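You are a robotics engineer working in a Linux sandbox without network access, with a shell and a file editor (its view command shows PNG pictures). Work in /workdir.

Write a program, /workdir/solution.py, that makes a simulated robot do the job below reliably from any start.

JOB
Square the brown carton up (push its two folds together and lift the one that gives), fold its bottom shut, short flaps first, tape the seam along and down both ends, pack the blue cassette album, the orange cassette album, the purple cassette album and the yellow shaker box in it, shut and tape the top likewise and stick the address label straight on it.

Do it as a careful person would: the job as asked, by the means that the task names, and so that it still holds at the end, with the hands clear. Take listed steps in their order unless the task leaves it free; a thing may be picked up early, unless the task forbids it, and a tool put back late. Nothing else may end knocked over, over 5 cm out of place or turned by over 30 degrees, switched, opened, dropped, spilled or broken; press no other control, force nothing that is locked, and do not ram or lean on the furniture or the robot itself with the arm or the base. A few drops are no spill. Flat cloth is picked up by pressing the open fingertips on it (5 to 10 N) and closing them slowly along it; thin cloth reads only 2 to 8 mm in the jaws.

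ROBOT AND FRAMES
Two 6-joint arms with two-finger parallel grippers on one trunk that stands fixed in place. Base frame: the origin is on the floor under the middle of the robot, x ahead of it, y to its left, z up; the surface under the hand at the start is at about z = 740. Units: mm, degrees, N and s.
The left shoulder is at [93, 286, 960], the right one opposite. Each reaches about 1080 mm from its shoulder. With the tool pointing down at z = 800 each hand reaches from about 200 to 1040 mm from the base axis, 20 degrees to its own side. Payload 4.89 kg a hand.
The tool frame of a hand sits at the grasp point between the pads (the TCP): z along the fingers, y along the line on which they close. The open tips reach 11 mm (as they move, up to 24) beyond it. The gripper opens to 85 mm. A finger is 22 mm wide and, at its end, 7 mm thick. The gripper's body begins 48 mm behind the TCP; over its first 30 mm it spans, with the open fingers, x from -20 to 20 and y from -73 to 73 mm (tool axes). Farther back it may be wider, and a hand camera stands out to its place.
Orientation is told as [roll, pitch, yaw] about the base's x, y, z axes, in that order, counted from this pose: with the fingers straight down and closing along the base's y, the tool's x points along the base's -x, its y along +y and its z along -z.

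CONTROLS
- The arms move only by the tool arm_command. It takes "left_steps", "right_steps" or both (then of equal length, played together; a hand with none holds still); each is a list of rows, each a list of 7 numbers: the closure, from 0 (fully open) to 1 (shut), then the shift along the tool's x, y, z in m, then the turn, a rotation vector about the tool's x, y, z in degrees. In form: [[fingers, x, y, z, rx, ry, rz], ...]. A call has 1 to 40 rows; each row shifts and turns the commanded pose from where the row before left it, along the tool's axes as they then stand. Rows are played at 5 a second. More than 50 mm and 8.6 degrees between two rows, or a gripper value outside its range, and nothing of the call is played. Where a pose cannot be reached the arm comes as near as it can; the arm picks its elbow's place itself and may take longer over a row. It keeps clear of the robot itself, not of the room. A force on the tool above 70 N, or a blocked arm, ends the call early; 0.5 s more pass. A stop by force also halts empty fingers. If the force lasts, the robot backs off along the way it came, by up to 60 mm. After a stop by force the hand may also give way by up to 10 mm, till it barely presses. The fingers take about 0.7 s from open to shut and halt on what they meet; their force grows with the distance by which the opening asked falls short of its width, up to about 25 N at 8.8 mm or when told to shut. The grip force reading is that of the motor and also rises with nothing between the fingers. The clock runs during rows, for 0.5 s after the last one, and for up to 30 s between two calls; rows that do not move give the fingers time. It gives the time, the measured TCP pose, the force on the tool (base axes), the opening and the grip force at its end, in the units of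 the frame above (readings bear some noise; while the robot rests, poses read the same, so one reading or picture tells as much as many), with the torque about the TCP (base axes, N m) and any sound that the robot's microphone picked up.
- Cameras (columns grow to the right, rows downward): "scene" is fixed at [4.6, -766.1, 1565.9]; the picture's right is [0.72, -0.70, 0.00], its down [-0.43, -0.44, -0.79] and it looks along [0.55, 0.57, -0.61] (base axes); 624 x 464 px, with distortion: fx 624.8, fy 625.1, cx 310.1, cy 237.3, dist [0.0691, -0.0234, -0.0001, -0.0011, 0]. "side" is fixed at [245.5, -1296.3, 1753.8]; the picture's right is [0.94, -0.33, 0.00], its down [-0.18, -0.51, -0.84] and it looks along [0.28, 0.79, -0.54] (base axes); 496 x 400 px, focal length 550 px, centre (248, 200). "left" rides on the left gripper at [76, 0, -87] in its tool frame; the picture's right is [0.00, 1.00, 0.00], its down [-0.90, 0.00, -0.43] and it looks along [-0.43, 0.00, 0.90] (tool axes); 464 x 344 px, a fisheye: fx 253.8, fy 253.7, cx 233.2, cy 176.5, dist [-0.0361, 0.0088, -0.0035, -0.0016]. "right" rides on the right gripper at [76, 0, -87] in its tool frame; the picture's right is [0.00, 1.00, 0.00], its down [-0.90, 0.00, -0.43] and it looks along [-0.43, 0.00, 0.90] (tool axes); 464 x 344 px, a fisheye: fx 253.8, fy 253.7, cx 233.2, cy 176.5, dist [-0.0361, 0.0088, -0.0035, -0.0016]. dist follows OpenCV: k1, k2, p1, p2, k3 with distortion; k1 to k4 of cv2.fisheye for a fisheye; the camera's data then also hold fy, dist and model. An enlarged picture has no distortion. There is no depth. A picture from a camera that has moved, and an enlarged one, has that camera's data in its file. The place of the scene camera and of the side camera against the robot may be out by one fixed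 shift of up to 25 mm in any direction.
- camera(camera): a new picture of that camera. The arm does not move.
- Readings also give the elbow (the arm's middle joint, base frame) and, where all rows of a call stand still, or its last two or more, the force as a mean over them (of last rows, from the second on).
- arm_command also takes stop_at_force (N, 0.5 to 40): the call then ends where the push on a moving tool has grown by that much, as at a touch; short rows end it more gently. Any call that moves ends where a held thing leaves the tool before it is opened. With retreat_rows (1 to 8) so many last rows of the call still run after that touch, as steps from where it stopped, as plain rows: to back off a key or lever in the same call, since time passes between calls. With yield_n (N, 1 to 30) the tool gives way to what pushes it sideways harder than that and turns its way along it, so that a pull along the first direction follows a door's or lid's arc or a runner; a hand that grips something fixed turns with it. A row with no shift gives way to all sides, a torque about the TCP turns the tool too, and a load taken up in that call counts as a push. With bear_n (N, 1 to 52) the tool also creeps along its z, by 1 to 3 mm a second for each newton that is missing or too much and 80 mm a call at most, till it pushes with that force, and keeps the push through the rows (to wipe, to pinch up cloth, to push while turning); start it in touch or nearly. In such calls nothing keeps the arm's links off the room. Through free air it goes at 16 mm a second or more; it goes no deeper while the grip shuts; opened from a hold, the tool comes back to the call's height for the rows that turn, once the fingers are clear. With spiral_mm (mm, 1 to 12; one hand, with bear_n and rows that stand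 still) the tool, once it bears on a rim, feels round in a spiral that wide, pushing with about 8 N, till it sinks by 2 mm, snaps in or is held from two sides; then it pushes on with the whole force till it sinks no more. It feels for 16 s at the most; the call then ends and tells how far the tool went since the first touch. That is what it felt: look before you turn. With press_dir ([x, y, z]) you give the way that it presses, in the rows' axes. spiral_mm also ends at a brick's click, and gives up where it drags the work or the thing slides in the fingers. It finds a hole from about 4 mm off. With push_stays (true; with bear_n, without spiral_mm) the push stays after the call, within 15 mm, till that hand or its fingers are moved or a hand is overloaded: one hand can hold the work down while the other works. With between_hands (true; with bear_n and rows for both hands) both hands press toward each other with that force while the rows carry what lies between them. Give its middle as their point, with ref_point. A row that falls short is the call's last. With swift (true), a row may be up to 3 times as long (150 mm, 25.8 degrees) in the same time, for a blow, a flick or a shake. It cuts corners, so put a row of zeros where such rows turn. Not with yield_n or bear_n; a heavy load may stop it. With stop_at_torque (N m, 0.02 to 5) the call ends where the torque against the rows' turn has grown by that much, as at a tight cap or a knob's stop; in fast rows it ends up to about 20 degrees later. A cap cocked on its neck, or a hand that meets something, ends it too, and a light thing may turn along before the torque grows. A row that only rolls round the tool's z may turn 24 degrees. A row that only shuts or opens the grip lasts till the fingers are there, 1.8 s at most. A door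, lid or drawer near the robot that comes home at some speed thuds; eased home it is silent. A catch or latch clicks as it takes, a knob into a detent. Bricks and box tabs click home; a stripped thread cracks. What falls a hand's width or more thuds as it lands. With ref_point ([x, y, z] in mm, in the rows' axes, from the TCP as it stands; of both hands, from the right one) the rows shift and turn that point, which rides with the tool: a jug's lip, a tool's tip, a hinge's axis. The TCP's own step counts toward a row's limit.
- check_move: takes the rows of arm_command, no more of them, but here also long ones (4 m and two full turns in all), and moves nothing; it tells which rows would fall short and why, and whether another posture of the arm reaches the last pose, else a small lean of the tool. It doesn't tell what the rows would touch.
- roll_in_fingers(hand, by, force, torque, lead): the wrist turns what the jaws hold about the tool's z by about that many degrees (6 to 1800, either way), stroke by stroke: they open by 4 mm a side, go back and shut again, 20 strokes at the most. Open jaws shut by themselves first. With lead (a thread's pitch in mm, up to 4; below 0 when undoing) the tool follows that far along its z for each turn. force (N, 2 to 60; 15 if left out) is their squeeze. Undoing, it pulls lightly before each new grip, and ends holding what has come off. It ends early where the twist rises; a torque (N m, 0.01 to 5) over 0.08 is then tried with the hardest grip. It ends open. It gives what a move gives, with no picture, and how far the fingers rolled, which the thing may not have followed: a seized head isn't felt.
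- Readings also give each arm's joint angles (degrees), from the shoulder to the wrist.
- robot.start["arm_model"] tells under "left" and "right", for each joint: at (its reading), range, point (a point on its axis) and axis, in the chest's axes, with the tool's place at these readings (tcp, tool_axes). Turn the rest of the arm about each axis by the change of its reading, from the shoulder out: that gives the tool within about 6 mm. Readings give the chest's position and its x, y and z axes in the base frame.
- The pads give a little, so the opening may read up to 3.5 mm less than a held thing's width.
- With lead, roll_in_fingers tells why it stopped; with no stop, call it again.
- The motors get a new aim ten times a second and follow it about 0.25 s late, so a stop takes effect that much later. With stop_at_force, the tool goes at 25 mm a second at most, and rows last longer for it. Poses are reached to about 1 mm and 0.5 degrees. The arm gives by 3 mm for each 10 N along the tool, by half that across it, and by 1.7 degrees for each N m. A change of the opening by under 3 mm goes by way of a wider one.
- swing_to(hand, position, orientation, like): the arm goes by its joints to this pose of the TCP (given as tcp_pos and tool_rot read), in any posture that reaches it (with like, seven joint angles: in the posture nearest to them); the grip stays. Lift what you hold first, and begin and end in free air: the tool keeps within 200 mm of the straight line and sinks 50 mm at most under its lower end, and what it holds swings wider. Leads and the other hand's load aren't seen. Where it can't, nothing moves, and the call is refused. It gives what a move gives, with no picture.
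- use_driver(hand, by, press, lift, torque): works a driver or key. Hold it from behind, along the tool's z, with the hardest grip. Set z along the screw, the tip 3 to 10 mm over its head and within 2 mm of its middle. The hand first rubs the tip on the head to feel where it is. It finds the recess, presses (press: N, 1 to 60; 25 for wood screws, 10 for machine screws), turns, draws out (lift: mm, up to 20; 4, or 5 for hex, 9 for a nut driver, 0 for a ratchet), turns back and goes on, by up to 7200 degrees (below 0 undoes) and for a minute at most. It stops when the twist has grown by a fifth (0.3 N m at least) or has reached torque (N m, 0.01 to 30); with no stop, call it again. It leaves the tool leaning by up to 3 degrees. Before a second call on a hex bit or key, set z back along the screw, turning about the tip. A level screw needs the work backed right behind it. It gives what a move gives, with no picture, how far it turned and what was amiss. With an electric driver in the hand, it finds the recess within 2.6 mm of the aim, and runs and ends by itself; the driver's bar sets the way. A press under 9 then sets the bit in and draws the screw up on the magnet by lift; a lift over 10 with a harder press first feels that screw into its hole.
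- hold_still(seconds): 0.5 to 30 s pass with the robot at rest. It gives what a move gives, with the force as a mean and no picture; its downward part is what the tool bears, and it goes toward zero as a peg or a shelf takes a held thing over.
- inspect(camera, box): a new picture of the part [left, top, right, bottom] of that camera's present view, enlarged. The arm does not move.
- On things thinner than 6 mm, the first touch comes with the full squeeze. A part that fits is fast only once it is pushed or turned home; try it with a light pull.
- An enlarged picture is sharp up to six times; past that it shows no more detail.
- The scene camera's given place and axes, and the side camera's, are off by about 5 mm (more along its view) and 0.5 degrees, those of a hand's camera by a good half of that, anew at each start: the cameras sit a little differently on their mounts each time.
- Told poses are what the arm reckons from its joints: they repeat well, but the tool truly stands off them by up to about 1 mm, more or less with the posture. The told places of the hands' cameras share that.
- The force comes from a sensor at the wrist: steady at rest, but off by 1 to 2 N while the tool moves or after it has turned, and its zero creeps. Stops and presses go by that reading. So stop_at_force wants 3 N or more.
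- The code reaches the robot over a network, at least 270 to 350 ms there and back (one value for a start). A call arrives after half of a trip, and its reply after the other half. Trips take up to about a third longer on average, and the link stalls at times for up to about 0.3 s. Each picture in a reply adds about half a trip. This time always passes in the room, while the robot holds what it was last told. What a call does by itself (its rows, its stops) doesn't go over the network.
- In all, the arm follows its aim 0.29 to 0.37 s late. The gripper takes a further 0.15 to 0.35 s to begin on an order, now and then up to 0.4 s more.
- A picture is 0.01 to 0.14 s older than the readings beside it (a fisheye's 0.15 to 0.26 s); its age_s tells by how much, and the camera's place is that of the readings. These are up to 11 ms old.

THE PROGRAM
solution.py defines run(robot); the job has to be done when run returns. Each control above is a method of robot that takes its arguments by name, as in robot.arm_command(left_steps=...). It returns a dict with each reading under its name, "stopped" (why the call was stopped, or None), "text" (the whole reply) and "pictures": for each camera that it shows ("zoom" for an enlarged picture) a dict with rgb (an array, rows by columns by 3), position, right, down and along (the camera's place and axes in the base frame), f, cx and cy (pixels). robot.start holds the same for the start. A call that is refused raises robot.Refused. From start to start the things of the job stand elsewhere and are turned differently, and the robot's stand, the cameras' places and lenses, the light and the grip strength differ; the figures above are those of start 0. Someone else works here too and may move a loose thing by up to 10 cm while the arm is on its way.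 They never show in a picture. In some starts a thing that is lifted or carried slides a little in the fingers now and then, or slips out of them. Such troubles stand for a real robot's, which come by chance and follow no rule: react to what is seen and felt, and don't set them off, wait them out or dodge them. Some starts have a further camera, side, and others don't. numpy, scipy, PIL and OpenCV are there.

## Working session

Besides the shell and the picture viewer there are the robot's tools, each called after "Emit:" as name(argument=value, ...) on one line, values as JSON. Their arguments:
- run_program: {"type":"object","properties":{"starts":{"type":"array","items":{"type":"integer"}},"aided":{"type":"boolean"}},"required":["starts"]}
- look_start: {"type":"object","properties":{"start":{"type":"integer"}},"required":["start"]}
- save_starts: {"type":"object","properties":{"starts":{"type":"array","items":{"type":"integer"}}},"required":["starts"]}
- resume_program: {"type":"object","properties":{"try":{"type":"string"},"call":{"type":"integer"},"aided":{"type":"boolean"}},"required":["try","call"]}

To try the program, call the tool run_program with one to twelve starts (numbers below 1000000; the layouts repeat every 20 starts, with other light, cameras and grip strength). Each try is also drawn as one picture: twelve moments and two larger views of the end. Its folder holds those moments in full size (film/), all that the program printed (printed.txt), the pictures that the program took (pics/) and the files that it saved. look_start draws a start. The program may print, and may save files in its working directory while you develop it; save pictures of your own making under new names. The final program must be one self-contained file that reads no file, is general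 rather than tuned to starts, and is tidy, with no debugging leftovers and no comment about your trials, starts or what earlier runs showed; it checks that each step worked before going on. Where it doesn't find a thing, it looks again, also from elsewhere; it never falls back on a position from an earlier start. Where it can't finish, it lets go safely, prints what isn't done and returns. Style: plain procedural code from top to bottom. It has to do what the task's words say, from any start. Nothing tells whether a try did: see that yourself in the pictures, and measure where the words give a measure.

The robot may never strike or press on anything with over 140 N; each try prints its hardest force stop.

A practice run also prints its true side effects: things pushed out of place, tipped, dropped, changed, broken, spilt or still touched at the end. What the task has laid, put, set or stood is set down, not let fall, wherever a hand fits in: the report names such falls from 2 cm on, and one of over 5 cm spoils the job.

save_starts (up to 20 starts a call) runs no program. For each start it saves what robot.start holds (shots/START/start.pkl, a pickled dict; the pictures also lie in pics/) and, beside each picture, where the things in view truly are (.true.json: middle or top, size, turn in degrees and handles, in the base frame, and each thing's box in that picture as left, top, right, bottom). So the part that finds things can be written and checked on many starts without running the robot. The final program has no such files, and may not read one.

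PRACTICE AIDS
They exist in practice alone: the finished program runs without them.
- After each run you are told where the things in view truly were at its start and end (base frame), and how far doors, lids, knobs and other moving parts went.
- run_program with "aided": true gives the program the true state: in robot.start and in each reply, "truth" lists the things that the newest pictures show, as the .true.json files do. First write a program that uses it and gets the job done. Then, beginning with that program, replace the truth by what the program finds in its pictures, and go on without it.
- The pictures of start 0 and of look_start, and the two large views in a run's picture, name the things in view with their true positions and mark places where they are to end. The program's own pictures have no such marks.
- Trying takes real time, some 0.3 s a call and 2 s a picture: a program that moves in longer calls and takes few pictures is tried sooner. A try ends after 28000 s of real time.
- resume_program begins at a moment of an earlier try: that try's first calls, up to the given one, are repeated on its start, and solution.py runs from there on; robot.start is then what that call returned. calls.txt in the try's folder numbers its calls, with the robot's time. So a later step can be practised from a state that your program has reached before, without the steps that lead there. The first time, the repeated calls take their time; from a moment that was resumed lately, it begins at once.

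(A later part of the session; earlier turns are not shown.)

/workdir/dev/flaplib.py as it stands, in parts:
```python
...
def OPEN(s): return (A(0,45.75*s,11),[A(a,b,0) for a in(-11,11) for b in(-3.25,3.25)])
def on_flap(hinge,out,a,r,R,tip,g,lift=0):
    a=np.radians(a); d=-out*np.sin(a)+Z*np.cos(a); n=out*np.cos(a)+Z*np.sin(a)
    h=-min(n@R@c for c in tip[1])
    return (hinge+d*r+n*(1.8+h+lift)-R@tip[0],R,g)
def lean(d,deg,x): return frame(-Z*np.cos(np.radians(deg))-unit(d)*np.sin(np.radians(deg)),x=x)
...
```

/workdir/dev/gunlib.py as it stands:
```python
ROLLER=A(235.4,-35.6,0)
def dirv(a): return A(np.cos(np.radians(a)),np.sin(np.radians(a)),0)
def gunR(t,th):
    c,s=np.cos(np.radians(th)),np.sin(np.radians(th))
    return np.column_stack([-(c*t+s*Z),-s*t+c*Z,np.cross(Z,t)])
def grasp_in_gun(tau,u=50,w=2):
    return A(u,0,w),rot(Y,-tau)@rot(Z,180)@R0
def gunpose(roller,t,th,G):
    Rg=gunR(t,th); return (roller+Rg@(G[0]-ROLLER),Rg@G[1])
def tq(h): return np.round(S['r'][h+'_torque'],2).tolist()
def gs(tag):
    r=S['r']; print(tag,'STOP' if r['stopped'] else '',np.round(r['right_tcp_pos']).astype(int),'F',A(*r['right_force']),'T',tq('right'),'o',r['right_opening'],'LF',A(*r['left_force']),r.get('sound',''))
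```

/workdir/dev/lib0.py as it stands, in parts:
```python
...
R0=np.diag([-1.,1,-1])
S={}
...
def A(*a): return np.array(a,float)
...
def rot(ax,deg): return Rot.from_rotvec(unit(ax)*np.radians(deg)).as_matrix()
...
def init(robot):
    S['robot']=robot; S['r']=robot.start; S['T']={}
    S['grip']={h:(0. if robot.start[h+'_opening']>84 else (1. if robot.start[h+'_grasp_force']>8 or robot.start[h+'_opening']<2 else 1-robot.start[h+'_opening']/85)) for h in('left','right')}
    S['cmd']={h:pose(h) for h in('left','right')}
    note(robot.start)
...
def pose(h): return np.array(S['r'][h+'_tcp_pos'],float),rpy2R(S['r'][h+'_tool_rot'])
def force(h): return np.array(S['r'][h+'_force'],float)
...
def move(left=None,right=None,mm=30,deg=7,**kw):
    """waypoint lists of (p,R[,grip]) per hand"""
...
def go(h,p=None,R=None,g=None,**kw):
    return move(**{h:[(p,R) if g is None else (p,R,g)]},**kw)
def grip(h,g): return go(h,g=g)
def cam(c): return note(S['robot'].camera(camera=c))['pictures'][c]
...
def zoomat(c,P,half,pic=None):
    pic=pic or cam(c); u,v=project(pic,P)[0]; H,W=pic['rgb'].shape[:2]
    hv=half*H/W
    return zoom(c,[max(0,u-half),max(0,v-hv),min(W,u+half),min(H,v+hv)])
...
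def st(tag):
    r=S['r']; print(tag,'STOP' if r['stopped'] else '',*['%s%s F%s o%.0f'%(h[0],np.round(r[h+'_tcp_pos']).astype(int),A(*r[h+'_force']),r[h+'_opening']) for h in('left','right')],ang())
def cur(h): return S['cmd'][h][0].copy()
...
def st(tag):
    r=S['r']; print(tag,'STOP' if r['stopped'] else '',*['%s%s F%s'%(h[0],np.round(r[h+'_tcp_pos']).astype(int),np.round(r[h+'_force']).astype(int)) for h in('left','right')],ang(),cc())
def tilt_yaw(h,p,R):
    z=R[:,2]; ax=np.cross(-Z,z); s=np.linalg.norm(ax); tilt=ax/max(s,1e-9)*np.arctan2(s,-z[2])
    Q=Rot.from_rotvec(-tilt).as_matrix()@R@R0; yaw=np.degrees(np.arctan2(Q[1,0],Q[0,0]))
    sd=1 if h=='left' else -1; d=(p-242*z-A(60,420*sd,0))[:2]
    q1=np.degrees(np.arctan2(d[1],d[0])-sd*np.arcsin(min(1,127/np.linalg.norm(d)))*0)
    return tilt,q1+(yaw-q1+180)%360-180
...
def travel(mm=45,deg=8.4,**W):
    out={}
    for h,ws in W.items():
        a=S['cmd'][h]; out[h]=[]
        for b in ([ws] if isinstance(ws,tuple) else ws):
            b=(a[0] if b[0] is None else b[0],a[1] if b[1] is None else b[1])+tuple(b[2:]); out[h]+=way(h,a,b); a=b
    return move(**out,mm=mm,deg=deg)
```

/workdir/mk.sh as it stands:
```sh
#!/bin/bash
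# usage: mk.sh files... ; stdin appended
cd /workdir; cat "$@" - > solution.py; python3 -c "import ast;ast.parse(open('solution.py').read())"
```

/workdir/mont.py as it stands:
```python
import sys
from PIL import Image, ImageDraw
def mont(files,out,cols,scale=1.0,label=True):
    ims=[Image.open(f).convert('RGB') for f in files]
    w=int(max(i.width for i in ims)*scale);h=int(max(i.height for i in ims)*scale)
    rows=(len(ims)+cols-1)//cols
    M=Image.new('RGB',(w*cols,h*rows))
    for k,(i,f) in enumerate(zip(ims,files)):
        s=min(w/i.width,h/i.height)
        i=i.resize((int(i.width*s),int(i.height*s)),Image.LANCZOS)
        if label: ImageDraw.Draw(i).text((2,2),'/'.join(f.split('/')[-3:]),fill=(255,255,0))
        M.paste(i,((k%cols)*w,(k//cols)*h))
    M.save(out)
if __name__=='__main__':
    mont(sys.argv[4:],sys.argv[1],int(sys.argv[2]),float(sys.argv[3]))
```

Emit:
resume_program(try="017_start9", call=60, aided=true)

```text
start 9: the program ran to its end; ended at 197 s after 22 calls; force stops 0; side effects: to carton back bottom is still touched; to carton front bottom is still touched; picture: runs/019_start9/film.png
truly, at the start (base frame, mm): brown carton middle [561.0, 154.0, 742.0], turned -88.0 degrees; blue cassette album middle [673.0, 403.0, 780.0], turned -78.0 degrees; brown carton inside top [519.0, 152.0, 821.0], turned -88.0 degrees; orange cassette album middle [745.0, 420.0, 780.0], turned -76.0 degrees; purple cassette album middle [817.0, 438.0, 780.0], turned -74.0 degrees; yellow shaker box middle [600.0, 375.0, 778.0], turned -72.0 degrees; address label middle [469.0, -247.0, 819.0], turned -95.0 degrees; brown carton back wall middle [568.0, -1.0, 751.0], turned to 178.0 degrees (shut 90.0, open 0.0); brown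 carton right wall middle [569.0, -39.0, 744.0], turned to 2.0 degrees (shut 90.0, open 0.0); brown carton back bottom flap middle [480.0, -5.0, 751.0], turned to 0.0 degrees (shut 90.0, open 0.0); brown carton right bottom flap middle [486.0, -42.0, 744.0], turned to -0.0 degrees (shut 90.0, open 0.0); brown carton back top flap middle [655.0, 3.0, 751.0], turned to 0.0 degrees (shut 90.0, open 0.0); brown carton right top flap middle [653.0, -35.0, 744.0], turned to -0.0 degrees (shut 90.0, open 0.0); order tray middle [712.0, 412.0, 746.0], turned -76.0 degrees; label feeder middle [495.0, -249.0, 781.0], turned -95.0 degrees; red patch plug middle [788.0, 579.0, 751.0], turned -90.0 degrees
truly, at the end (base frame, mm): brown carton middle [541.0, -25.0, 867.0], turned -44.0 degrees; blue cassette album middle [673.0, 403.0, 780.0], turned -78.0 degrees; brown carton inside top [596.0, 32.0, 909.0], turned -44.0 degrees; orange cassette album middle [745.0, 420.0, 780.0], turned -76.0 degrees; purple cassette album middle [817.0, 438.0, 780.0], turned -74.0 degrees; yellow shaker box middle [600.0, 375.0, 778.0], turned -72.0 degrees; address label middle [469.0, -247.0, 819.0], turned -95.0 degrees; brown carton left bottom flap middle [542.0, 82.0, 911.0], turned to 89.7 degrees (shut 90.0, open 0.0); brown carton left wall middle [514.0, 111.0, 866.0], turned to 87.6 degrees (shut 90.0, open 0.0); brown carton front bottom flap middle [569.0, 3.0, 915.0], turned to 90.0 degrees (shut 90.0, open 0.0); brown carton back bottom flap middle [628.0, 56.0, 916.0], turned to 88.6 degrees (shut 90.0, open 0.0); brown carton back wall middle [656.0, 84.0, 866.0], turned to 92.4 degrees (shut 90.0, open 0.0); brown carton left top flap middle [515.0, 110.0, 783.0], turned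 to 0.0 degrees (shut 90.0, open 0.0); brown carton right bottom flap middle [655.0, -23.0, 911.0], turned to 89.7 degrees (shut 90.0, open 0.0); brown carton front top flap middle [541.0, -26.0, 779.0], turned to -0.6 degrees (shut 90.0, open 0.0); brown carton back top flap middle [654.0, 82.0, 779.0], turned to 4.8 degrees (shut 90.0, open 0.0)
truly, parts that move: brown carton back wall turns from 90 (shut) to 0 (open) degrees: 178 at the start, 91.4 to 178 on the way, 92.4 at the end; brown carton right wall turns from 90 (shut) to 0 (open) degrees: 2 at the start, 2 to 88.6 on the way, 88.6 at the end; brown carton back bottom flap turns from 90 (shut) to 0 (open) degrees: 0 at the start, -3.9 to 88.6 on the way, 88.6 at the end; brown carton right bottom flap turns from 90 (shut) to 0 (open) degrees: -0 at the start, -0 to 92.2 on the way, 89.7 at the end; brown carton back top flap turns from 90 (shut) to 0 (open) degrees: 0 at the start, 0 to 4.8 on the way, 4.8 at the end; brown carton right top flap turns from 90 (shut) to 0 (open) degrees: -0 at the start, -0 to -0 on the way, 0 at the end; brown carton left bottom flap turns from 90 (shut) to 0 (open) degrees: 0.5 at the start, 0.5 to 92.3 on the way, 89.7 at the end; brown carton front bottom flap turns from 90 (shut) to 0 (open) degrees: -1.4 at the start, -2 to 90.4 on the way, 90 at the end
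pre  l[543 109 981] F[-1 -1 -2] r[720 -66 984] F[0 2 0] bb=-1 bw=91 fb=-1 lb=0 lt=0 lw=89 rb=1 rt=0 rw=89 c[590  26 866] y-43.0
55  l[588  65 959] F[-5  4  0] r[676 -22 962] F[ 3 -2  6] bb=-2 bt=0 bw=94 fb=-2 lb=52 lw=86 rb=50 rt=0 rw=86 c[589  28 866] y-45.0
r90  l[595  57 956] F[-4  2  0] r[671 -18 938] F[ 0 -1  7] bb=-4 bt=1 bw=92 fb=-2 lb=59 lw=88 rb=90 rt=0 rw=88 c[593  24 866] y-45.0
l90  l[610  42 924] F[-3  1  1] r[671 -18 937] F[ 1 -1  5] bb=-4 bt=1 bw=92 fb=-2 lb=91 lw=88 rb=91 rt=0 rw=88 c[593  24 866] y-45.0
pre2  l[610  42 924] F[-2 -1  1] r[526 -64 992] F[-2  0  1] bb=-1 bt=1 bw=92 fb=-2 ft=1 lb=91 lw=88 rb=90 rw=88 c[594  24 866] y-45.0
(30, 62)  l[611  42 925] F[0 0 1] r[562 -29 985] F[-5 -1  6] bb=-1 bt=4 bw=91 fb=25 ft=-0 lb=90 lw=89 rb=90 rw=89 c[598  28 866] y-45.0
(60, 57)  l[610  42 924] F[-1 -1  1] r[579 -12 960] F[-1 -1  7] bb=-1 bt=4 bw=91 fb=55 ft=0 lb=91 lw=89 rb=90 rw=89 c[597  27 866] y-45.0
(90, 53)  l[610  42 923] F[ 1 -1 -2] r[584  -8 936] F[-3  1 12] bb=-1 bt=3 bw=91 fb=81 ft=1 lb=92 lw=89 rb=92 rw=89 c[596  26 866] y-45.0
press  l[610  42 923] F[ 1  0 -3] r[584  -7 930] F[-3 -1 13] bb=-1 bt=2 bw=91 fb=90 ft=2 lb=92 lw=89 rb=92 rw=89 c[595  26 866] y-45.0
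pre3  l[574 119 985] F[-1 -1  0] r[584  -7 930] F[-2  0 13] bb=-1 bw=91 fb=90 ft=2 lb=90 lw=89 rb=90 rt=0 rw=89 c[595  26 866] y-45.0
(30, 54)  l[545  91 978] F[2 2 7] r[583  -8 929] F[-4 -3 12] bb=25 bw=91 fb=90 ft=3 lb=90 lw=89 rb=90 rt=0 rw=89 c[594  24 866] y-45.0
(60, 45)  l[535  80 957] F[ 1 -1  8] r[583  -8 929] F[-3 -1 12] bb=54 bw=91 fb=90 ft=2 lb=90 lt=0 lw=89 rb=90 rw=89 c[594  24 866] y-45.0
(90, 33)  l[536  81 934] F[ 0 -4  7] r[584  -7 930] F[ 0  1 12] bb=80 bw=91 fb=90 ft=2 lb=90 lt=0 lw=89 rb=90 rw=89 c[595  26 866] y-45.0
press  l[536  80 930] F[-3 -5 16] r[584  -7 929] F[ 1  2 11] bb=86 bw=91 fb=90 ft=2 lb=90 lt=0 lw=89 rb=90 rw=89 c[595  26 866] y-45.0
off  l[536  81 929] F[-1 -4 11] r[ 557  -35 1038] F[-1  0  0] bb=88 bt=5 bw=92 fb=90 ft=-1 lb=90 lt=0 lw=88 rb=90 c[598  29 866] y-44.0
```

```bash
cd /workdir; sed -i 's/-sd\*np.arcsin(min(1,127\/np.linalg.norm(d)))\*0)/+sd*np.arcsin(min(1,127\/np.linalg.norm(d))))/' dev/lib0.py; tail -3 runs/019_start9/calls.txt
cat >> dev/gunlib.py <<'E'
def gun_in_hand():
    g=S['T']['red tape gun']; p,R=pose('right'); h=R.T@(A(*g['handles'][0])-p); c=R.T@(A(*g['centre'])-p); d=c-h
    print('   gun: handle',h,'d',d,'tau %.1f'%np.degrees(np.arctan2(d[2],d[0])),'tilt',g['tilt'],g['foot_top_z'])
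def pick_gun(tau=30,u=50,w=2):
    T=S['T']
    travel(right=(A(520,-400,1050),R0,.35)); cam('right')
    g=T['red tape gun']
    H=A(*g['handles'][0]); Rg=rot(Z,g['yaw']); G=grasp_in_gun(tau,u,w)
    p=H+Rg@G[0]; R=Rg@G[1]
    travel(right=[(p+Z*150,R,.35),(p,R,.35)]); gs('at'); cam('right')
    grip('right',1); gs('shut')
    for z in (30,60,100,200):
        go('right',p+Z*z,mm=10); cam('right'); gs(z); gun_in_hand()
E
./mk.sh dev/lib0.py dev/gunlib.py dev/flaplib.py <<'E'
def run(robot):
    init(robot); cam('side')
    t=rot(Z,46)@Y; C=A(598,29,917)
    pick_gun(); cam('side')
    G=grasp_in_gun(45,48,0)
    q=gunpose(C-t*160+Z*30,t,100,G)
    travel(right=[(A(560,-380,1120),None),q],mm=30,deg=7); gs('work'); cam('right'); gun_in_hand(); cam('side'); st(''); print(S['r']['right_joint angles'])
E
```

```text
80 195.4 s camera
81 195.9 s camera
82 196.4 s camera
```

Emit:
resume_program(try="019_start9", call=82, aided=true)

```text
start 9: the program crashed; ended at 201 s after 3 calls; force stops 0; side effects: to carton back bottom is still touched; to carton front bottom is still touched; picture: runs/020_start9/film.png
truly, at the start (base frame, mm): brown carton middle [561.0, 154.0, 742.0], turned -88.0 degrees; blue cassette album middle [673.0, 403.0, 780.0], turned -78.0 degrees; brown carton inside top [519.0, 152.0, 821.0], turned -88.0 degrees; orange cassette album middle [745.0, 420.0, 780.0], turned -76.0 degrees; purple cassette album middle [817.0, 438.0, 780.0], turned -74.0 degrees; yellow shaker box middle [600.0, 375.0, 778.0], turned -72.0 degrees; address label middle [469.0, -247.0, 819.0], turned -95.0 degrees; brown carton back wall middle [568.0, -1.0, 751.0], turned to 178.0 degrees (shut 90.0, open 0.0); brown carton right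 wall middle [569.0, -39.0, 744.0], turned to 2.0 degrees (shut 90.0, open 0.0); brown carton back bottom flap middle [480.0, -5.0, 751.0], turned to 0.0 degrees (shut 90.0, open 0.0); brown carton right bottom flap middle [486.0, -42.0, 744.0], turned to -0.0 degrees (shut 90.0, open 0.0); brown carton back top flap middle [655.0, 3.0, 751.0], turned to 0.0 degrees (shut 90.0, open 0.0); brown carton right top flap middle [653.0, -35.0, 744.0], turned to -0.0 degrees (shut 90.0, open 0.0); order tray middle [712.0, 412.0, 746.0], turned -76.0 degrees; label feeder middle [495.0, -249.0, 781.0], turned -95.0 degrees; red patch plug middle [788.0, 579.0, 751.0], turned -90.0 degrees
truly, at the end (base frame, mm): brown carton middle [542.0, -25.0, 867.0], turned -44.0 degrees; blue cassette album middle [673.0, 403.0, 780.0], turned -78.0 degrees; brown carton inside top [596.0, 32.0, 909.0], turned -44.0 degrees; orange cassette album middle [745.0, 420.0, 780.0], turned -76.0 degrees; purple cassette album middle [817.0, 438.0, 780.0], turned -74.0 degrees; yellow shaker box middle [600.0, 375.0, 778.0], turned -72.0 degrees; address label middle [469.0, -247.0, 819.0], turned -95.0 degrees; brown carton left bottom flap middle [542.0, 83.0, 911.0], turned to 89.7 degrees (shut 90.0, open 0.0); brown carton left wall middle [515.0, 111.0, 866.0], turned to 87.5 degrees (shut 90.0, open 0.0); brown carton front bottom flap middle [569.0, 4.0, 915.0], turned to 90.0 degrees (shut 90.0, open 0.0); brown carton back bottom flap middle [629.0, 57.0, 915.0], turned to 89.1 degrees (shut 90.0, open 0.0); brown carton back wall middle [656.0, 85.0, 866.0], turned to 92.5 degrees (shut 90.0, open 0.0); brown carton left top flap middle [515.0, 111.0, 783.0], turned to 0.0 degrees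 (shut 90.0, open 0.0); brown carton right bottom flap middle [656.0, -22.0, 911.0], turned to 89.7 degrees (shut 90.0, open 0.0); brown carton front top flap middle [541.0, -26.0, 779.0], turned to -0.9 degrees (shut 90.0, open 0.0); brown carton back top flap middle [654.0, 82.0, 779.0], turned to 5.0 degrees (shut 90.0, open 0.0)
truly, parts that move: brown carton back wall turns from 90 (shut) to 0 (open) degrees: 178 at the start, 91.4 to 178 on the way, 92.5 at the end; brown carton right wall turns from 90 (shut) to 0 (open) degrees: 2 at the start, 2 to 88.6 on the way, 88.6 at the end; brown carton back bottom flap turns from 90 (shut) to 0 (open) degrees: 0 at the start, -3.9 to 89.1 on the way, 89.1 at the end; brown carton right bottom flap turns from 90 (shut) to 0 (open) degrees: -0 at the start, -0 to 92.2 on the way, 89.7 at the end; brown carton back top flap turns from 90 (shut) to 0 (open) degrees: 0 at the start, 0 to 5 on the way, 5 at the end; brown carton right top flap turns from 90 (shut) to 0 (open) degrees: -0 at the start, -0 to -0 on the way, 0 at the end; brown carton left bottom flap turns from 90 (shut) to 0 (open) degrees: 0.5 at the start, 0.5 to 92.3 on the way, 89.7 at the end; brown carton front bottom flap turns from 90 (shut) to 0 (open) degrees: -1.4 at the start, -2 to 90.4 on the way, 90 at the end
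Traceback (most recent call last):
  File "solution.py", line 187, in run
    pick_gun(); cam('side')
    ~~~~~~~~^^
  File "solution.py", line 147, in pick_gun
    g=T['red tape gun']
      ~^^^^^^^^^^^^^^^^
KeyError: 'red tape gun'
```

```bash
cd /workdir; sed -i "s/travel(right=(A(520,-400,1050),R0,.35)); cam('right')/travel(right=(A(480,-400,1000),R0,0)); cam('right'); print([t['name'] for t in S['r']['truth']])/" dev/gunlib.py
sed -i "s/g=T\['red tape gun'\]$/g=T.setdefault('red tape gun',{'centre': [535.0, -391.0, 773.0], 'yaw': -5.0, 'tilt': 0, 'foot_top_z': [744.0, 802.0], 'handles': [[440.0, -400.0, 773.0]]})/" dev/gunlib.py
sed -n '/^def run/,$p' solution.py > /tmp/run.py; ./mk.sh dev/lib0.py dev/gunlib.py dev/flaplib.py < /tmp/run.py
```

```text
(no output)
```

Emit:
resume_program(try="019_start9", call=82, aided=true)

```text
start 9: the program ran to its end; ended at 232 s after 18 calls; force stops 0; side effects: to gun is still touched; to carton back bottom is still touched; to carton front bottom is still touched; picture: runs/021_start9/film.png
truly, at the start (base frame, mm): brown carton middle [561.0, 154.0, 742.0], turned -88.0 degrees; blue cassette album middle [673.0, 403.0, 780.0], turned -78.0 degrees; brown carton inside top [519.0, 152.0, 821.0], turned -88.0 degrees; orange cassette album middle [745.0, 420.0, 780.0], turned -76.0 degrees; purple cassette album middle [817.0, 438.0, 780.0], turned -74.0 degrees; yellow shaker box middle [600.0, 375.0, 778.0], turned -72.0 degrees; address label middle [469.0, -247.0, 819.0], turned -95.0 degrees; brown carton back wall middle [568.0, -1.0, 751.0], turned to 178.0 degrees (shut 90.0, open 0.0); brown carton right wall middle [569.0, -39.0, 744.0], turned to 2.0 degrees (shut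 90.0, open 0.0); brown carton back bottom flap middle [480.0, -5.0, 751.0], turned to 0.0 degrees (shut 90.0, open 0.0); brown carton right bottom flap middle [486.0, -42.0, 744.0], turned to -0.0 degrees (shut 90.0, open 0.0); brown carton back top flap middle [655.0, 3.0, 751.0], turned to 0.0 degrees (shut 90.0, open 0.0); brown carton right top flap middle [653.0, -35.0, 744.0], turned to -0.0 degrees (shut 90.0, open 0.0); order tray middle [712.0, 412.0, 746.0], turned -76.0 degrees; label feeder middle [495.0, -249.0, 781.0], turned -95.0 degrees; red patch plug middle [788.0, 579.0, 751.0], turned -90.0 degrees
truly, at the end (base frame, mm): brown carton middle [542.0, -25.0, 866.0], turned -44.0 degrees; blue cassette album middle [673.0, 403.0, 780.0], turned -78.0 degrees; brown carton inside top [597.0, 33.0, 908.0], turned -44.0 degrees; orange cassette album middle [745.0, 420.0, 780.0], turned -76.0 degrees; purple cassette album middle [817.0, 438.0, 780.0], turned -74.0 degrees; yellow shaker box middle [600.0, 375.0, 778.0], turned -72.0 degrees; address label middle [469.0, -247.0, 819.0], turned -95.0 degrees; brown carton left bottom flap middle [542.0, 83.0, 911.0], turned to 89.7 degrees (shut 90.0, open 0.0); brown carton left wall middle [515.0, 111.0, 866.0], turned to 87.5 degrees (shut 90.0, open 0.0); red tape gun middle [767.0, -137.0, 1077.0], turned 145.0 degrees; brown carton front bottom flap middle [569.0, 4.0, 915.0], turned to 90.0 degrees (shut 90.0, open 0.0); brown carton back bottom flap middle [629.0, 57.0, 915.0], turned to 89.6 degrees (shut 90.0, open 0.0); brown carton back wall middle [656.0, 85.0, 866.0], turned to 92.5 degrees (shut 90.0, open 0.0); brown carton left top flap middle [515.0, 111.0, 783.0], turned to 0.0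 degrees (shut 90.0, open 0.0); brown carton right bottom flap middle [656.0, -22.0, 911.0], turned to 89.7 degrees (shut 90.0, open 0.0); brown carton front top flap middle [541.0, -25.0, 779.0], turned to -1.1 degrees (shut 90.0, open 0.0)
truly, parts that move: brown carton back wall turns from 90 (shut) to 0 (open) degrees: 178 at the start, 92.4 to 178 on the way, 92.5 at the end; brown carton right wall turns from 90 (shut) to 0 (open) degrees: 2 at the start, 2 to 2 on the way, 2 at the end; brown carton back bottom flap turns from 90 (shut) to 0 (open) degrees: 0 at the start, 0 to 89.6 on the way, 89.6 at the end; brown carton right bottom flap turns from 90 (shut) to 0 (open) degrees: -0 at the start, -0 to 89.7 on the way, 89.7 at the end; brown carton back top flap turns from 90 (shut) to 0 (open) degrees: 0 at the start, 0 to 5 on the way, 5 at the end; brown carton right top flap turns from 90 (shut) to 0 (open) degrees: -0 at the start, -0 to -0 on the way, -0 at the end; brown carton left bottom flap turns from 90 (shut) to 0 (open) degrees: 89.7 at the start, 89.7 to 89.7 on the way, 89.7 at the end; brown carton left wall turns from 90 (shut) to 0 (open) degrees: 87.6 at the start, 87.5 to 87.6 on the way, 87.5 at the end
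['brown carton', 'blue cassette album', 'brown carton inside', 'orange cassette album', 'purple cassette album', 'yellow shaker box', 'address label', 'brown carton left bottom flap', 'brown carton left wall', 'brown carton front bottom flap', 'brown carton back bottom flap', 'brown carton back wall', 'brown carton left top flap', 'brown carton right bottom flap', 'brown carton front top flap', 'brown carton back top flap']
at  [ 490 -404  776] F [-1.1 -0.1  2.3] T [-0.07, 0.02, 0.3] o 55.3 LF [-1.3 -4.7 10.9] 
shut  [ 490 -404  775] F [-1.5  0.1  2.6] T [-0.04, 0.04, 0.29] o 22.0 LF [-1.1 -3.9 10.6] 
30  [ 490 -404  805] F [-0.9 -0.2 -3. ] T [-0.13, 0.26, 0.29] o 22.0 LF [-1.3 -3.6 10.4] 
   gun: handle [-38.3   0.2 -28. ] d [ 74.4 -17.5  56.7] tau 37.3 tilt 7 [751.0, 846.0]
60  [ 490 -404  835] F [-1.2 -0.4 -2.3] T [-0.11, 0.26, 0.31] o 22.0 LF [-1.1 -3.7 10.5] 
   gun: handle [-36.   -0.  -30.2] d [ 72.3 -17.5  60.4] tau 39.9 tilt 10 [773.0, 882.0]
100  [ 490 -404  875] F [-1.2  0.  -3. ] T [-0.15, 0.23, 0.28] o 22.0 LF [-0.5 -4.1 10.4] 
   gun: handle [-36.1  -0.7 -30. ] d [ 72.3 -16.5  60.4] tau 39.9 tilt 10 [813.0, 922.0]
200  [ 490 -404  975] F [-1.3 -0.1 -2.7] T [-0.13, 0.23, 0.29] o 22.0 LF [-0.7 -3.6 10.6] 
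   gun: handle [-35.8  -0.3 -29.6] d [ 71.9 -17.3  59. ] tau 39.4 tilt 10 [913.0, 1022.0]
work  [ 762 -129 1127] F [-1.7  1.2 -2.5] T [-0.21, -0.04, -0.16] o 22.0 LF [-1.1 -3.9 10.9] 
   gun: handle [-32.9   0.5 -31.5] d [ 68.3 -18.   63.6] tau 43.0 tilt 88 [914.0, 1240.0]
  l[536  81 928] F[-1 -4 11] r[ 762 -129 1127] F[-2  1 -2] bb=90 bw=92 fb=90 ft=-1 lb=90 lt=0 lw=88 rb=90 c[599  30 866] y-44.0
[1.2, 20.2, 0.0, 87.1, 138.5, 54.1, -30.0]
```

```bash
cd /workdir; P=runs/021_start9/pics; ls $P/*.png | tr '\n' ' '; tail -2 runs/021_start9/calls.txt; python3 mont.py /tmp/m.png 3 1.1 $(ls $P/*_side.png | tail -2) $(ls $P/*_right.png | sed -n '1p;2p;6p;7p')
```

```text
runs/021_start9/pics/114_right.png runs/021_start9/pics/115_side.png runs/021_start9/pics/117_right.png runs/021_start9/pics/120_right.png runs/021_start9/pics/123_right.png runs/021_start9/pics/125_right.png runs/021_start9/pics/127_right.png runs/021_start9/pics/130_right.png runs/021_start9/pics/131_side.png runs/021_start9/pics/133_right.png runs/021_start9/pics/134_side.png 99 231.1 s camera
100 231.6 s camera
```

View /tmp/m.png

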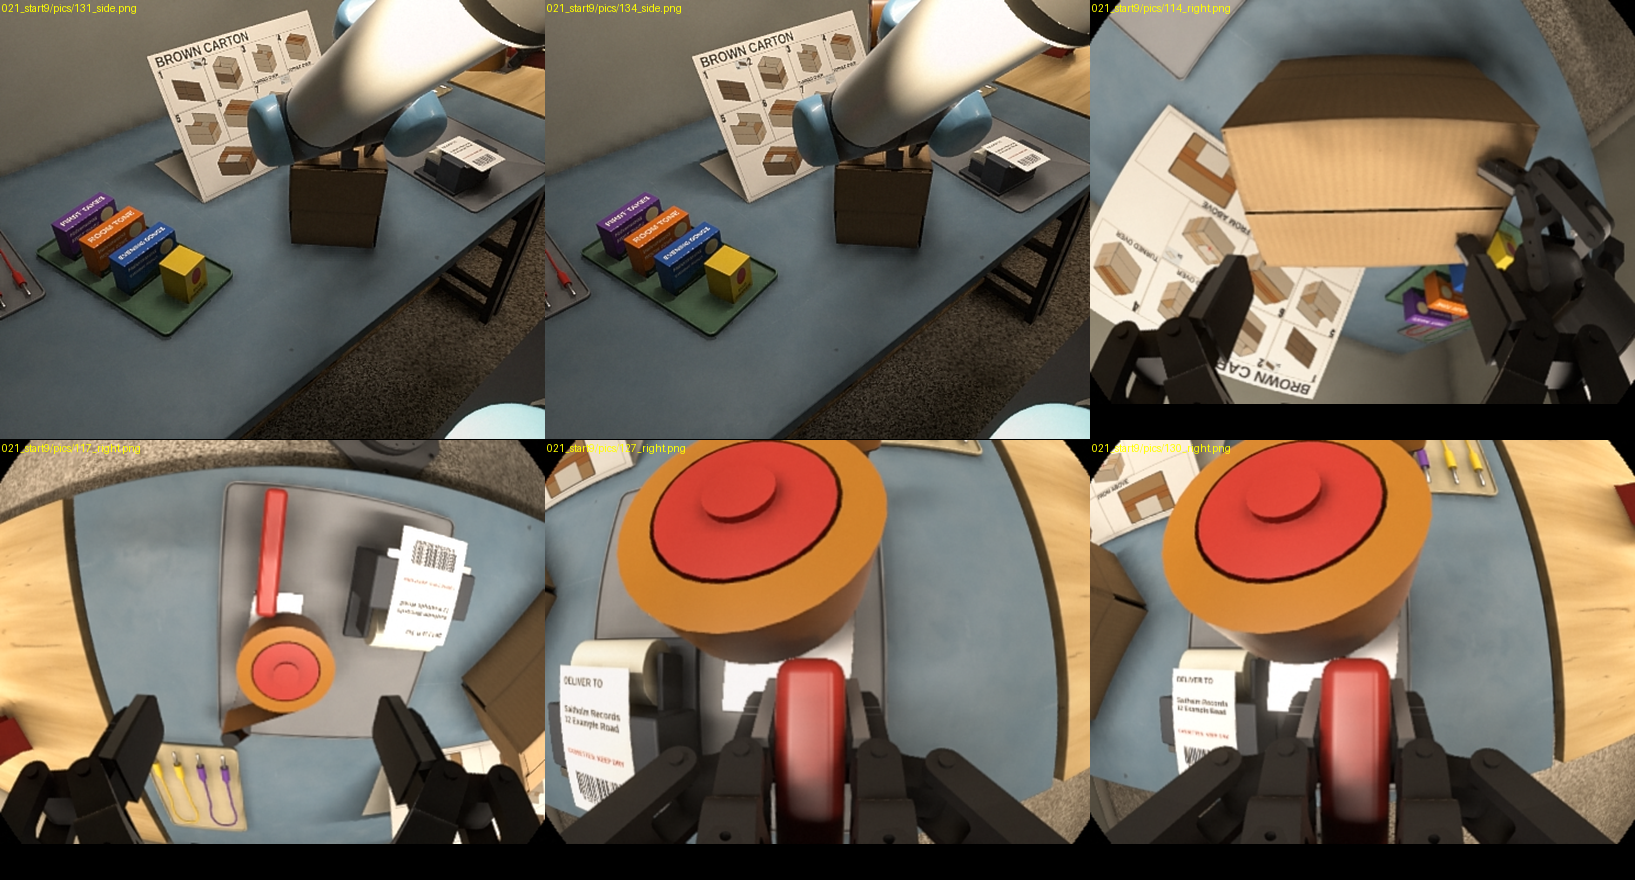

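```bash
cd /workdir
./mk.sh dev/lib0.py dev/gunlib.py dev/flaplib.py <<'E'
def run(robot):
    init(robot)
    t=dirv(136); C=A(599,30,917); w=np.cross(Z,t)
    G=grasp_in_gun(43,45.5,-.6)
    f0=[0]
    def at(*pts,**kw):
        move(right=[gunpose(C+t*a+Z*z,t,th,G) for a,z,th in pts],mm=kw.pop('mm',6),deg=3,**kw)
        p,R=pose('right'); rr=p+R@G[1].T@(ROLLER-G[0])-C; B=np.array([t,w,Z])
        print(pts[-1],B@rr,'F',B@(force('right')-f0[0]),'T',(B@S['r']['right_torque']*10).round(),S['r']['right_opening'],'LF',(B@force('left')).round())
    at((-150,-50,110),mm=20); f0[0]=force('right')
    def pics():
        cam('left'); zoomat('scene',C-t*115,60)
    pics()
    for a in(-136,-132,-129,-126): at((a,-50,110))
    pics()
    for z in(-40,-25,-5): at((-127,z,110))
    pics()
    at((-126,3,110),(-123,8,110),(-118,10,110))
    for a in(-100,-70,-40): at((a,10,110))
    pics(); st(''); cam('right'); gun_in_hand()
E
```

```text
(no output)
```

Emit:
resume_program(try="021_start9", call=100, aided=true)

```text
start 9: the program ran to its end; ended at 258 s after 25 calls; force stops 0; side effects: to gun is still touched; to carton back bottom is still touched; to carton front bottom is still touched; picture: runs/022_start9/film.png
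truly, at the start (base frame, mm): brown carton middle [561.0, 154.0, 742.0], turned -88.0 degrees; blue cassette album middle [673.0, 403.0, 780.0], turned -78.0 degrees; brown carton inside top [519.0, 152.0, 821.0], turned -88.0 degrees; orange cassette album middle [745.0, 420.0, 780.0], turned -76.0 degrees; purple cassette album middle [817.0, 438.0, 780.0], turned -74.0 degrees; yellow shaker box middle [600.0, 375.0, 778.0], turned -72.0 degrees; address label middle [469.0, -247.0, 819.0], turned -95.0 degrees; brown carton back wall middle [568.0, -1.0, 751.0], turned to 178.0 degrees (shut 90.0, open 0.0); brown carton right wall middle [569.0, -39.0, 744.0], turned to 2.0 degrees (shut 90.0, open 0.0); brown carton back bottom flap middle [480.0, -5.0, 751.0], turned to 0.0 degrees (shut 90.0, open 0.0); brown carton right bottom flap middle [486.0, -42.0, 744.0], turned to -0.0 degrees (shut 90.0, open 0.0); brown carton back top flap middle [655.0, 3.0, 751.0], turned to 0.0 degrees (shut 90.0, open 0.0); brown carton right top flap middle [653.0, -35.0, 744.0], turned to -0.0 degrees (shut 90.0, open 0.0); order tray middle [712.0, 412.0, 746.0], turned -76.0 degrees; label feeder middle [495.0, -249.0, 781.0], turned -95.0 degrees; red patch plug middle [788.0, 579.0, 751.0], turned -90.0 degrees
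truly, at the end (base frame, mm): brown carton middle [542.0, -24.0, 866.0], turned -44.0 degrees; blue cassette album middle [673.0, 403.0, 780.0], turned -78.0 degrees; brown carton inside top [597.0, 33.0, 908.0], turned -44.0 degrees; orange cassette album middle [745.0, 420.0, 780.0], turned -76.0 degrees; purple cassette album middle [817.0, 438.0, 780.0], turned -74.0 degrees; yellow shaker box middle [600.0, 375.0, 778.0], turned -72.0 degrees; address label middle [469.0, -247.0, 819.0], turned -95.0 degrees; brown carton left bottom flap middle [542.0, 83.0, 911.0], turned to 89.7 degrees (shut 90.0, open 0.0); brown carton left wall middle [515.0, 112.0, 866.0], turned to 87.5 degrees (shut 90.0, open 0.0); red tape gun middle [697.0, -68.0, 1043.0], turned 140.0 degrees; brown carton front bottom flap middle [569.0, 4.0, 915.0], turned to 90.0 degrees (shut 90.0, open 0.0); brown carton back bottom flap middle [629.0, 57.0, 914.0], turned to 90.0 degrees (shut 90.0, open 0.0); brown carton back wall middle [656.0, 85.0, 866.0], turned to 92.5 degrees (shut 90.0, open 0.0); brown carton left top flap middle [515.0, 112.0, 783.0], turned to 0.0 degrees (shut 90.0, open 0.0); brown carton right bottom flap middle [656.0, -22.0, 911.0], turned to 89.7 degrees (shut 90.0, open 0.0); brown carton front top flap middle [541.0, -25.0, 779.0], turned to -1.1 degrees (shut 90.0, open 0.0)
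truly, parts that move: brown carton back wall turns from 90 (shut) to 0 (open) degrees: 178 at the start, 92.4 to 178 on the way, 92.5 at the end; brown carton right wall turns from 90 (shut) to 0 (open) degrees: 2 at the start, 2 to 2 on the way, 2 at the end; brown carton back bottom flap turns from 90 (shut) to 0 (open) degrees: 0 at the start, 0 to 90 on the way, 90 at the end; brown carton right bottom flap turns from 90 (shut) to 0 (open) degrees: -0 at the start, -0 to 89.7 on the way, 89.7 at the end; brown carton back top flap turns from 90 (shut) to 0 (open) degrees: 0 at the start, 0 to 5 on the way, 5 at the end; brown carton right top flap turns from 90 (shut) to 0 (open) degrees: -0 at the start, -0 to -0 on the way, -0 at the end; brown carton left bottom flap turns from 90 (shut) to 0 (open) degrees: 89.7 at the start, 89.7 to 89.7 on the way, 89.7 at the end; brown carton left wall turns from 90 (shut) to 0 (open) degrees: 87.6 at the start, 87.5 to 87.6 on the way, 87.5 at the end
(-150, -50, 110) [-149.     1.5  -49.6] F [ 2.1  0.5 -2.2] T [ 1.  2. -2.] 22.0 LF [-1.  3. 11.]
(-136, -50, 110) [-134.7    1.2  -49.8] F [-0.4 -0.6 -0.6] T [ 1.  2. -1.] 22.0 LF [-1.  3. 11.]
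(-132, -50, 110) [-130.6    1.6  -49.7] F [-0.2 -0.5 -0.4] T [ 1.  2. -1.] 22.0 LF [-1.  3. 11.]
(-129, -50, 110) [-127.8    1.3  -49.9] F [-0.5 -0.5 -0.6] T [ 1.  3. -1.] 22.0 LF [-1.  3. 11.]
(-126, -50, 110) [-127.5    1.6  -51.2] F [-2.5 -0.2 -0.1] T [ 1.  6. -2.] 22.0 LF [ 0.  2. 11.]
(-127, -40, 110) [-127.     1.8  -40.9] F [-1.5 -0.3 -0.6] T [ 1.  6. -2.] 22.0 LF [ 0.  3. 11.]
(-127, -25, 110) [-127.2    1.2  -25.9] F [-1.8 -0.5 -0.9] T [ 1.  5. -2.] 22.0 LF [ 0.  3. 11.]
(-127, -5, 110) [-127.2    0.9   -5.9] F [-1.3  0.  -0.4] T [ 0.  4. -2.] 22.0 LF [-0.  3. 10.]
(-118, 10, 110) [-117.4    1.8   10. ] F [-1.2 -0.3  0.6] T [ 0.  2. -2.] 22.0 LF [ 0.  3. 10.]
  !! heard: rip
(-100, 10, 110) [-97.9   1.8  11.5] F [-0.4 -0.6  3.6] T [ 1. -0. -2.] 22.0 LF [-1.  3. 10.]
  !! heard: rip
(-70, 10, 110) [-67.9   1.7  11.5] F [-0.9 -0.3  3.2] T [ 0. -1. -1.] 22.0 LF [-1.  3. 10.]
(-40, 10, 110) [-38.2   1.8  11.6] F [-0.5  0.1  2.6] T [-0. -0. -2.] 22.0 LF [-1.  3. 10.]
  l[536  81 928] F[-1 -3 10] r[ 698  -67 1094] F[-2  1  0] bb=90 bw=92 fb=90 ft=-1 lb=90 lt=0 lw=88 rb=90 c[599  30 866] y-44.0
   gun: handle [-33.7  -0.8 -30.8] d [ 69.6 -17.   61.7] tau 41.6 tilt 89 [877.0, 1209.0]
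```

```bash
cd /workdir; P=runs/022_start9/pics; tail -1 runs/022_start9/calls.txt; python3 mont.py /tmp/m.png 3 1.0 $(ls $P/*_left.png | tail -3) $(ls $P/*_zoom.png | tail -3)
```

```text
125 258.0 s camera
```

View /tmp/m.png

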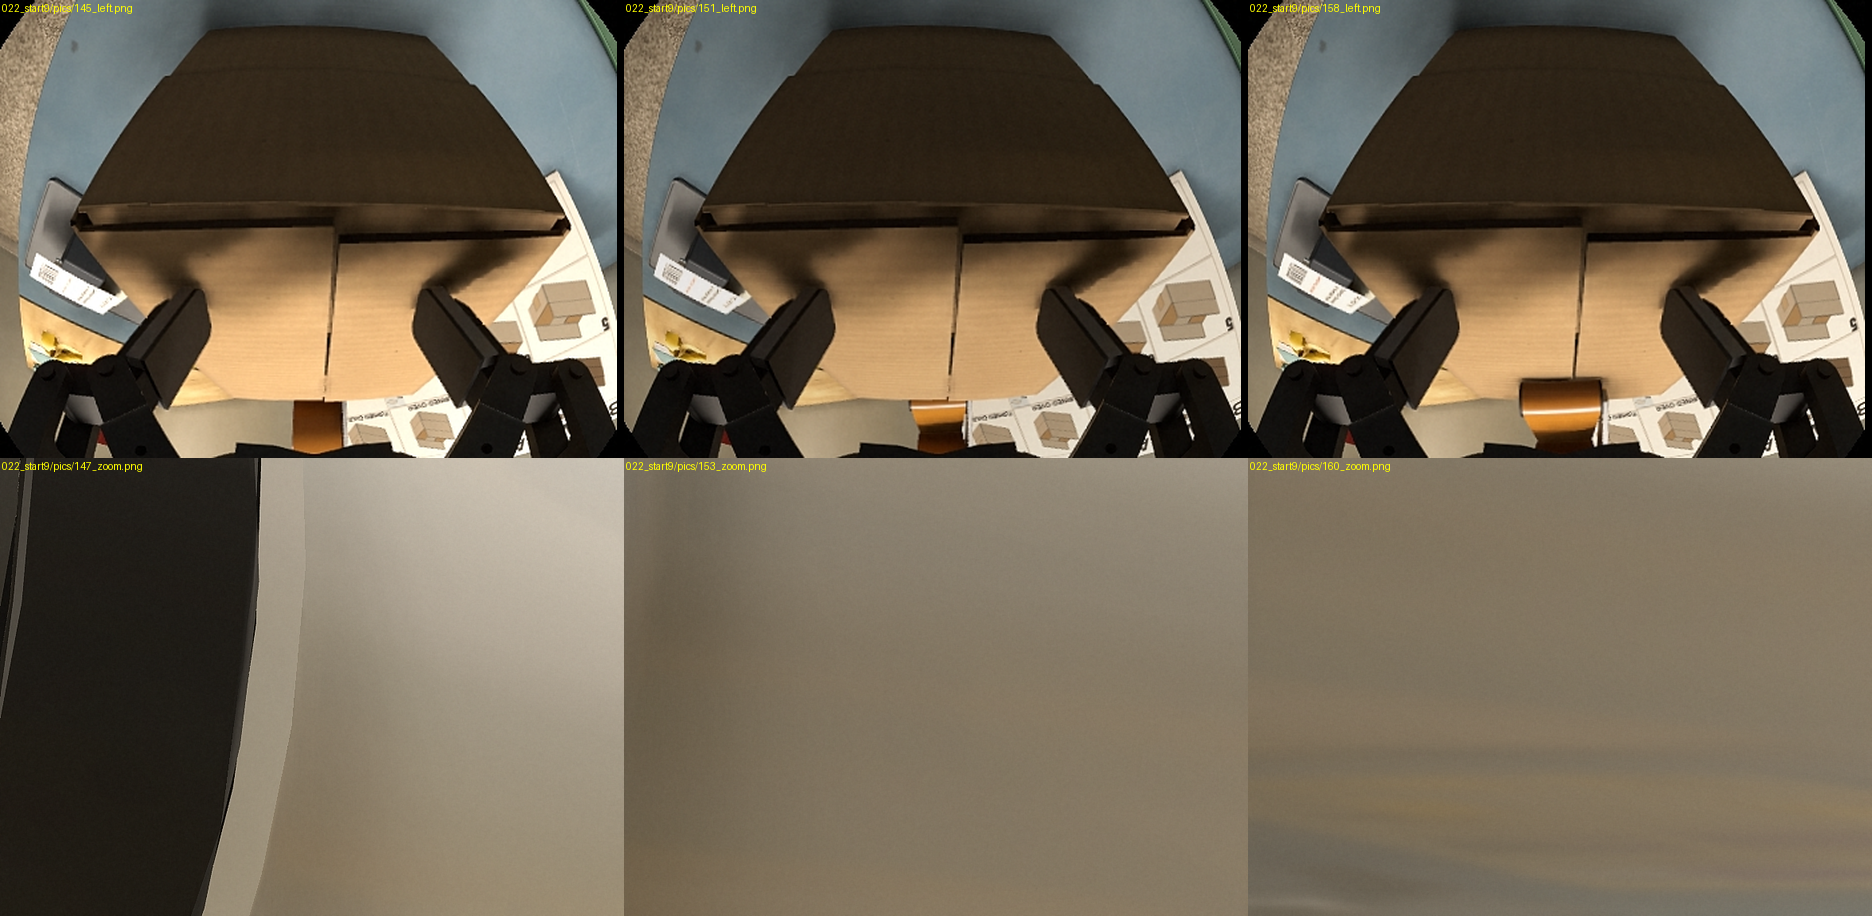

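```bash
cd /workdir; cat >> dev/gunlib.py <<'E'
def taper(C,t,G,f0):
    w=np.cross(Z,t)
    def at(*pts,**kw):
        move(right=[gunpose(C+t*a+Z*z,t,th,G) for a,z,th in pts],mm=kw.pop('mm',6),deg=3,**kw)
        p,R=pose('right'); rr=p+R@G[1].T@(ROLLER-G[0])-C; B=np.array([t,w,Z])
        print(pts[-1],(B@rr).round(),'F',B@(force('right')-f0),'T',(B@S['r']['right_torque']*10).round(),S['r']['right_opening'],'LF',(B@force('left')).round())
    return at
E
./mk.sh dev/lib0.py dev/gunlib.py dev/flaplib.py <<'E'
def run(robot):
    init(robot)
    t=dirv(136); C=A(599,30,917); w=np.cross(Z,t)
    G=grasp_in_gun(42.5,45.5,-.6)
    at=taper(C,t,G,A(-1.7,1.2,-2.6))
    at((-40,9,110))
    RS=lean(-w,30,-w); side=lambda lift: on_flap(C-w*78.8-Z*3,-w,90,17,RS,(A(0,0,11),OPEN(1)[1]),0,lift)
    travel(left=[(cur('left')+Z*30+t*60,None),(side(60)[0]-w*80+t*80,RS)]); cam('side'); st('off'); cam('left')
    travel(left=[side(15)]); move(left=side(-3),mm=5); st('side'); cam('left')
    at((20,9,90),mm=10); cam('left'); at((70,9,65),mm=10); at((116,8,42),mm=10); cam('left')
    def pics(): zoomat('side',C+t*125,70)
    pics()
    at((122,7,40),(125,3,40),(125,-5,40)); pics()
    at((125,-30,40)); at((125,-60,40)); pics()
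    for th in(48,54,60,66):
        at((125,-60,th)); pics()
    st('')
E
```

```text
(no output)
```

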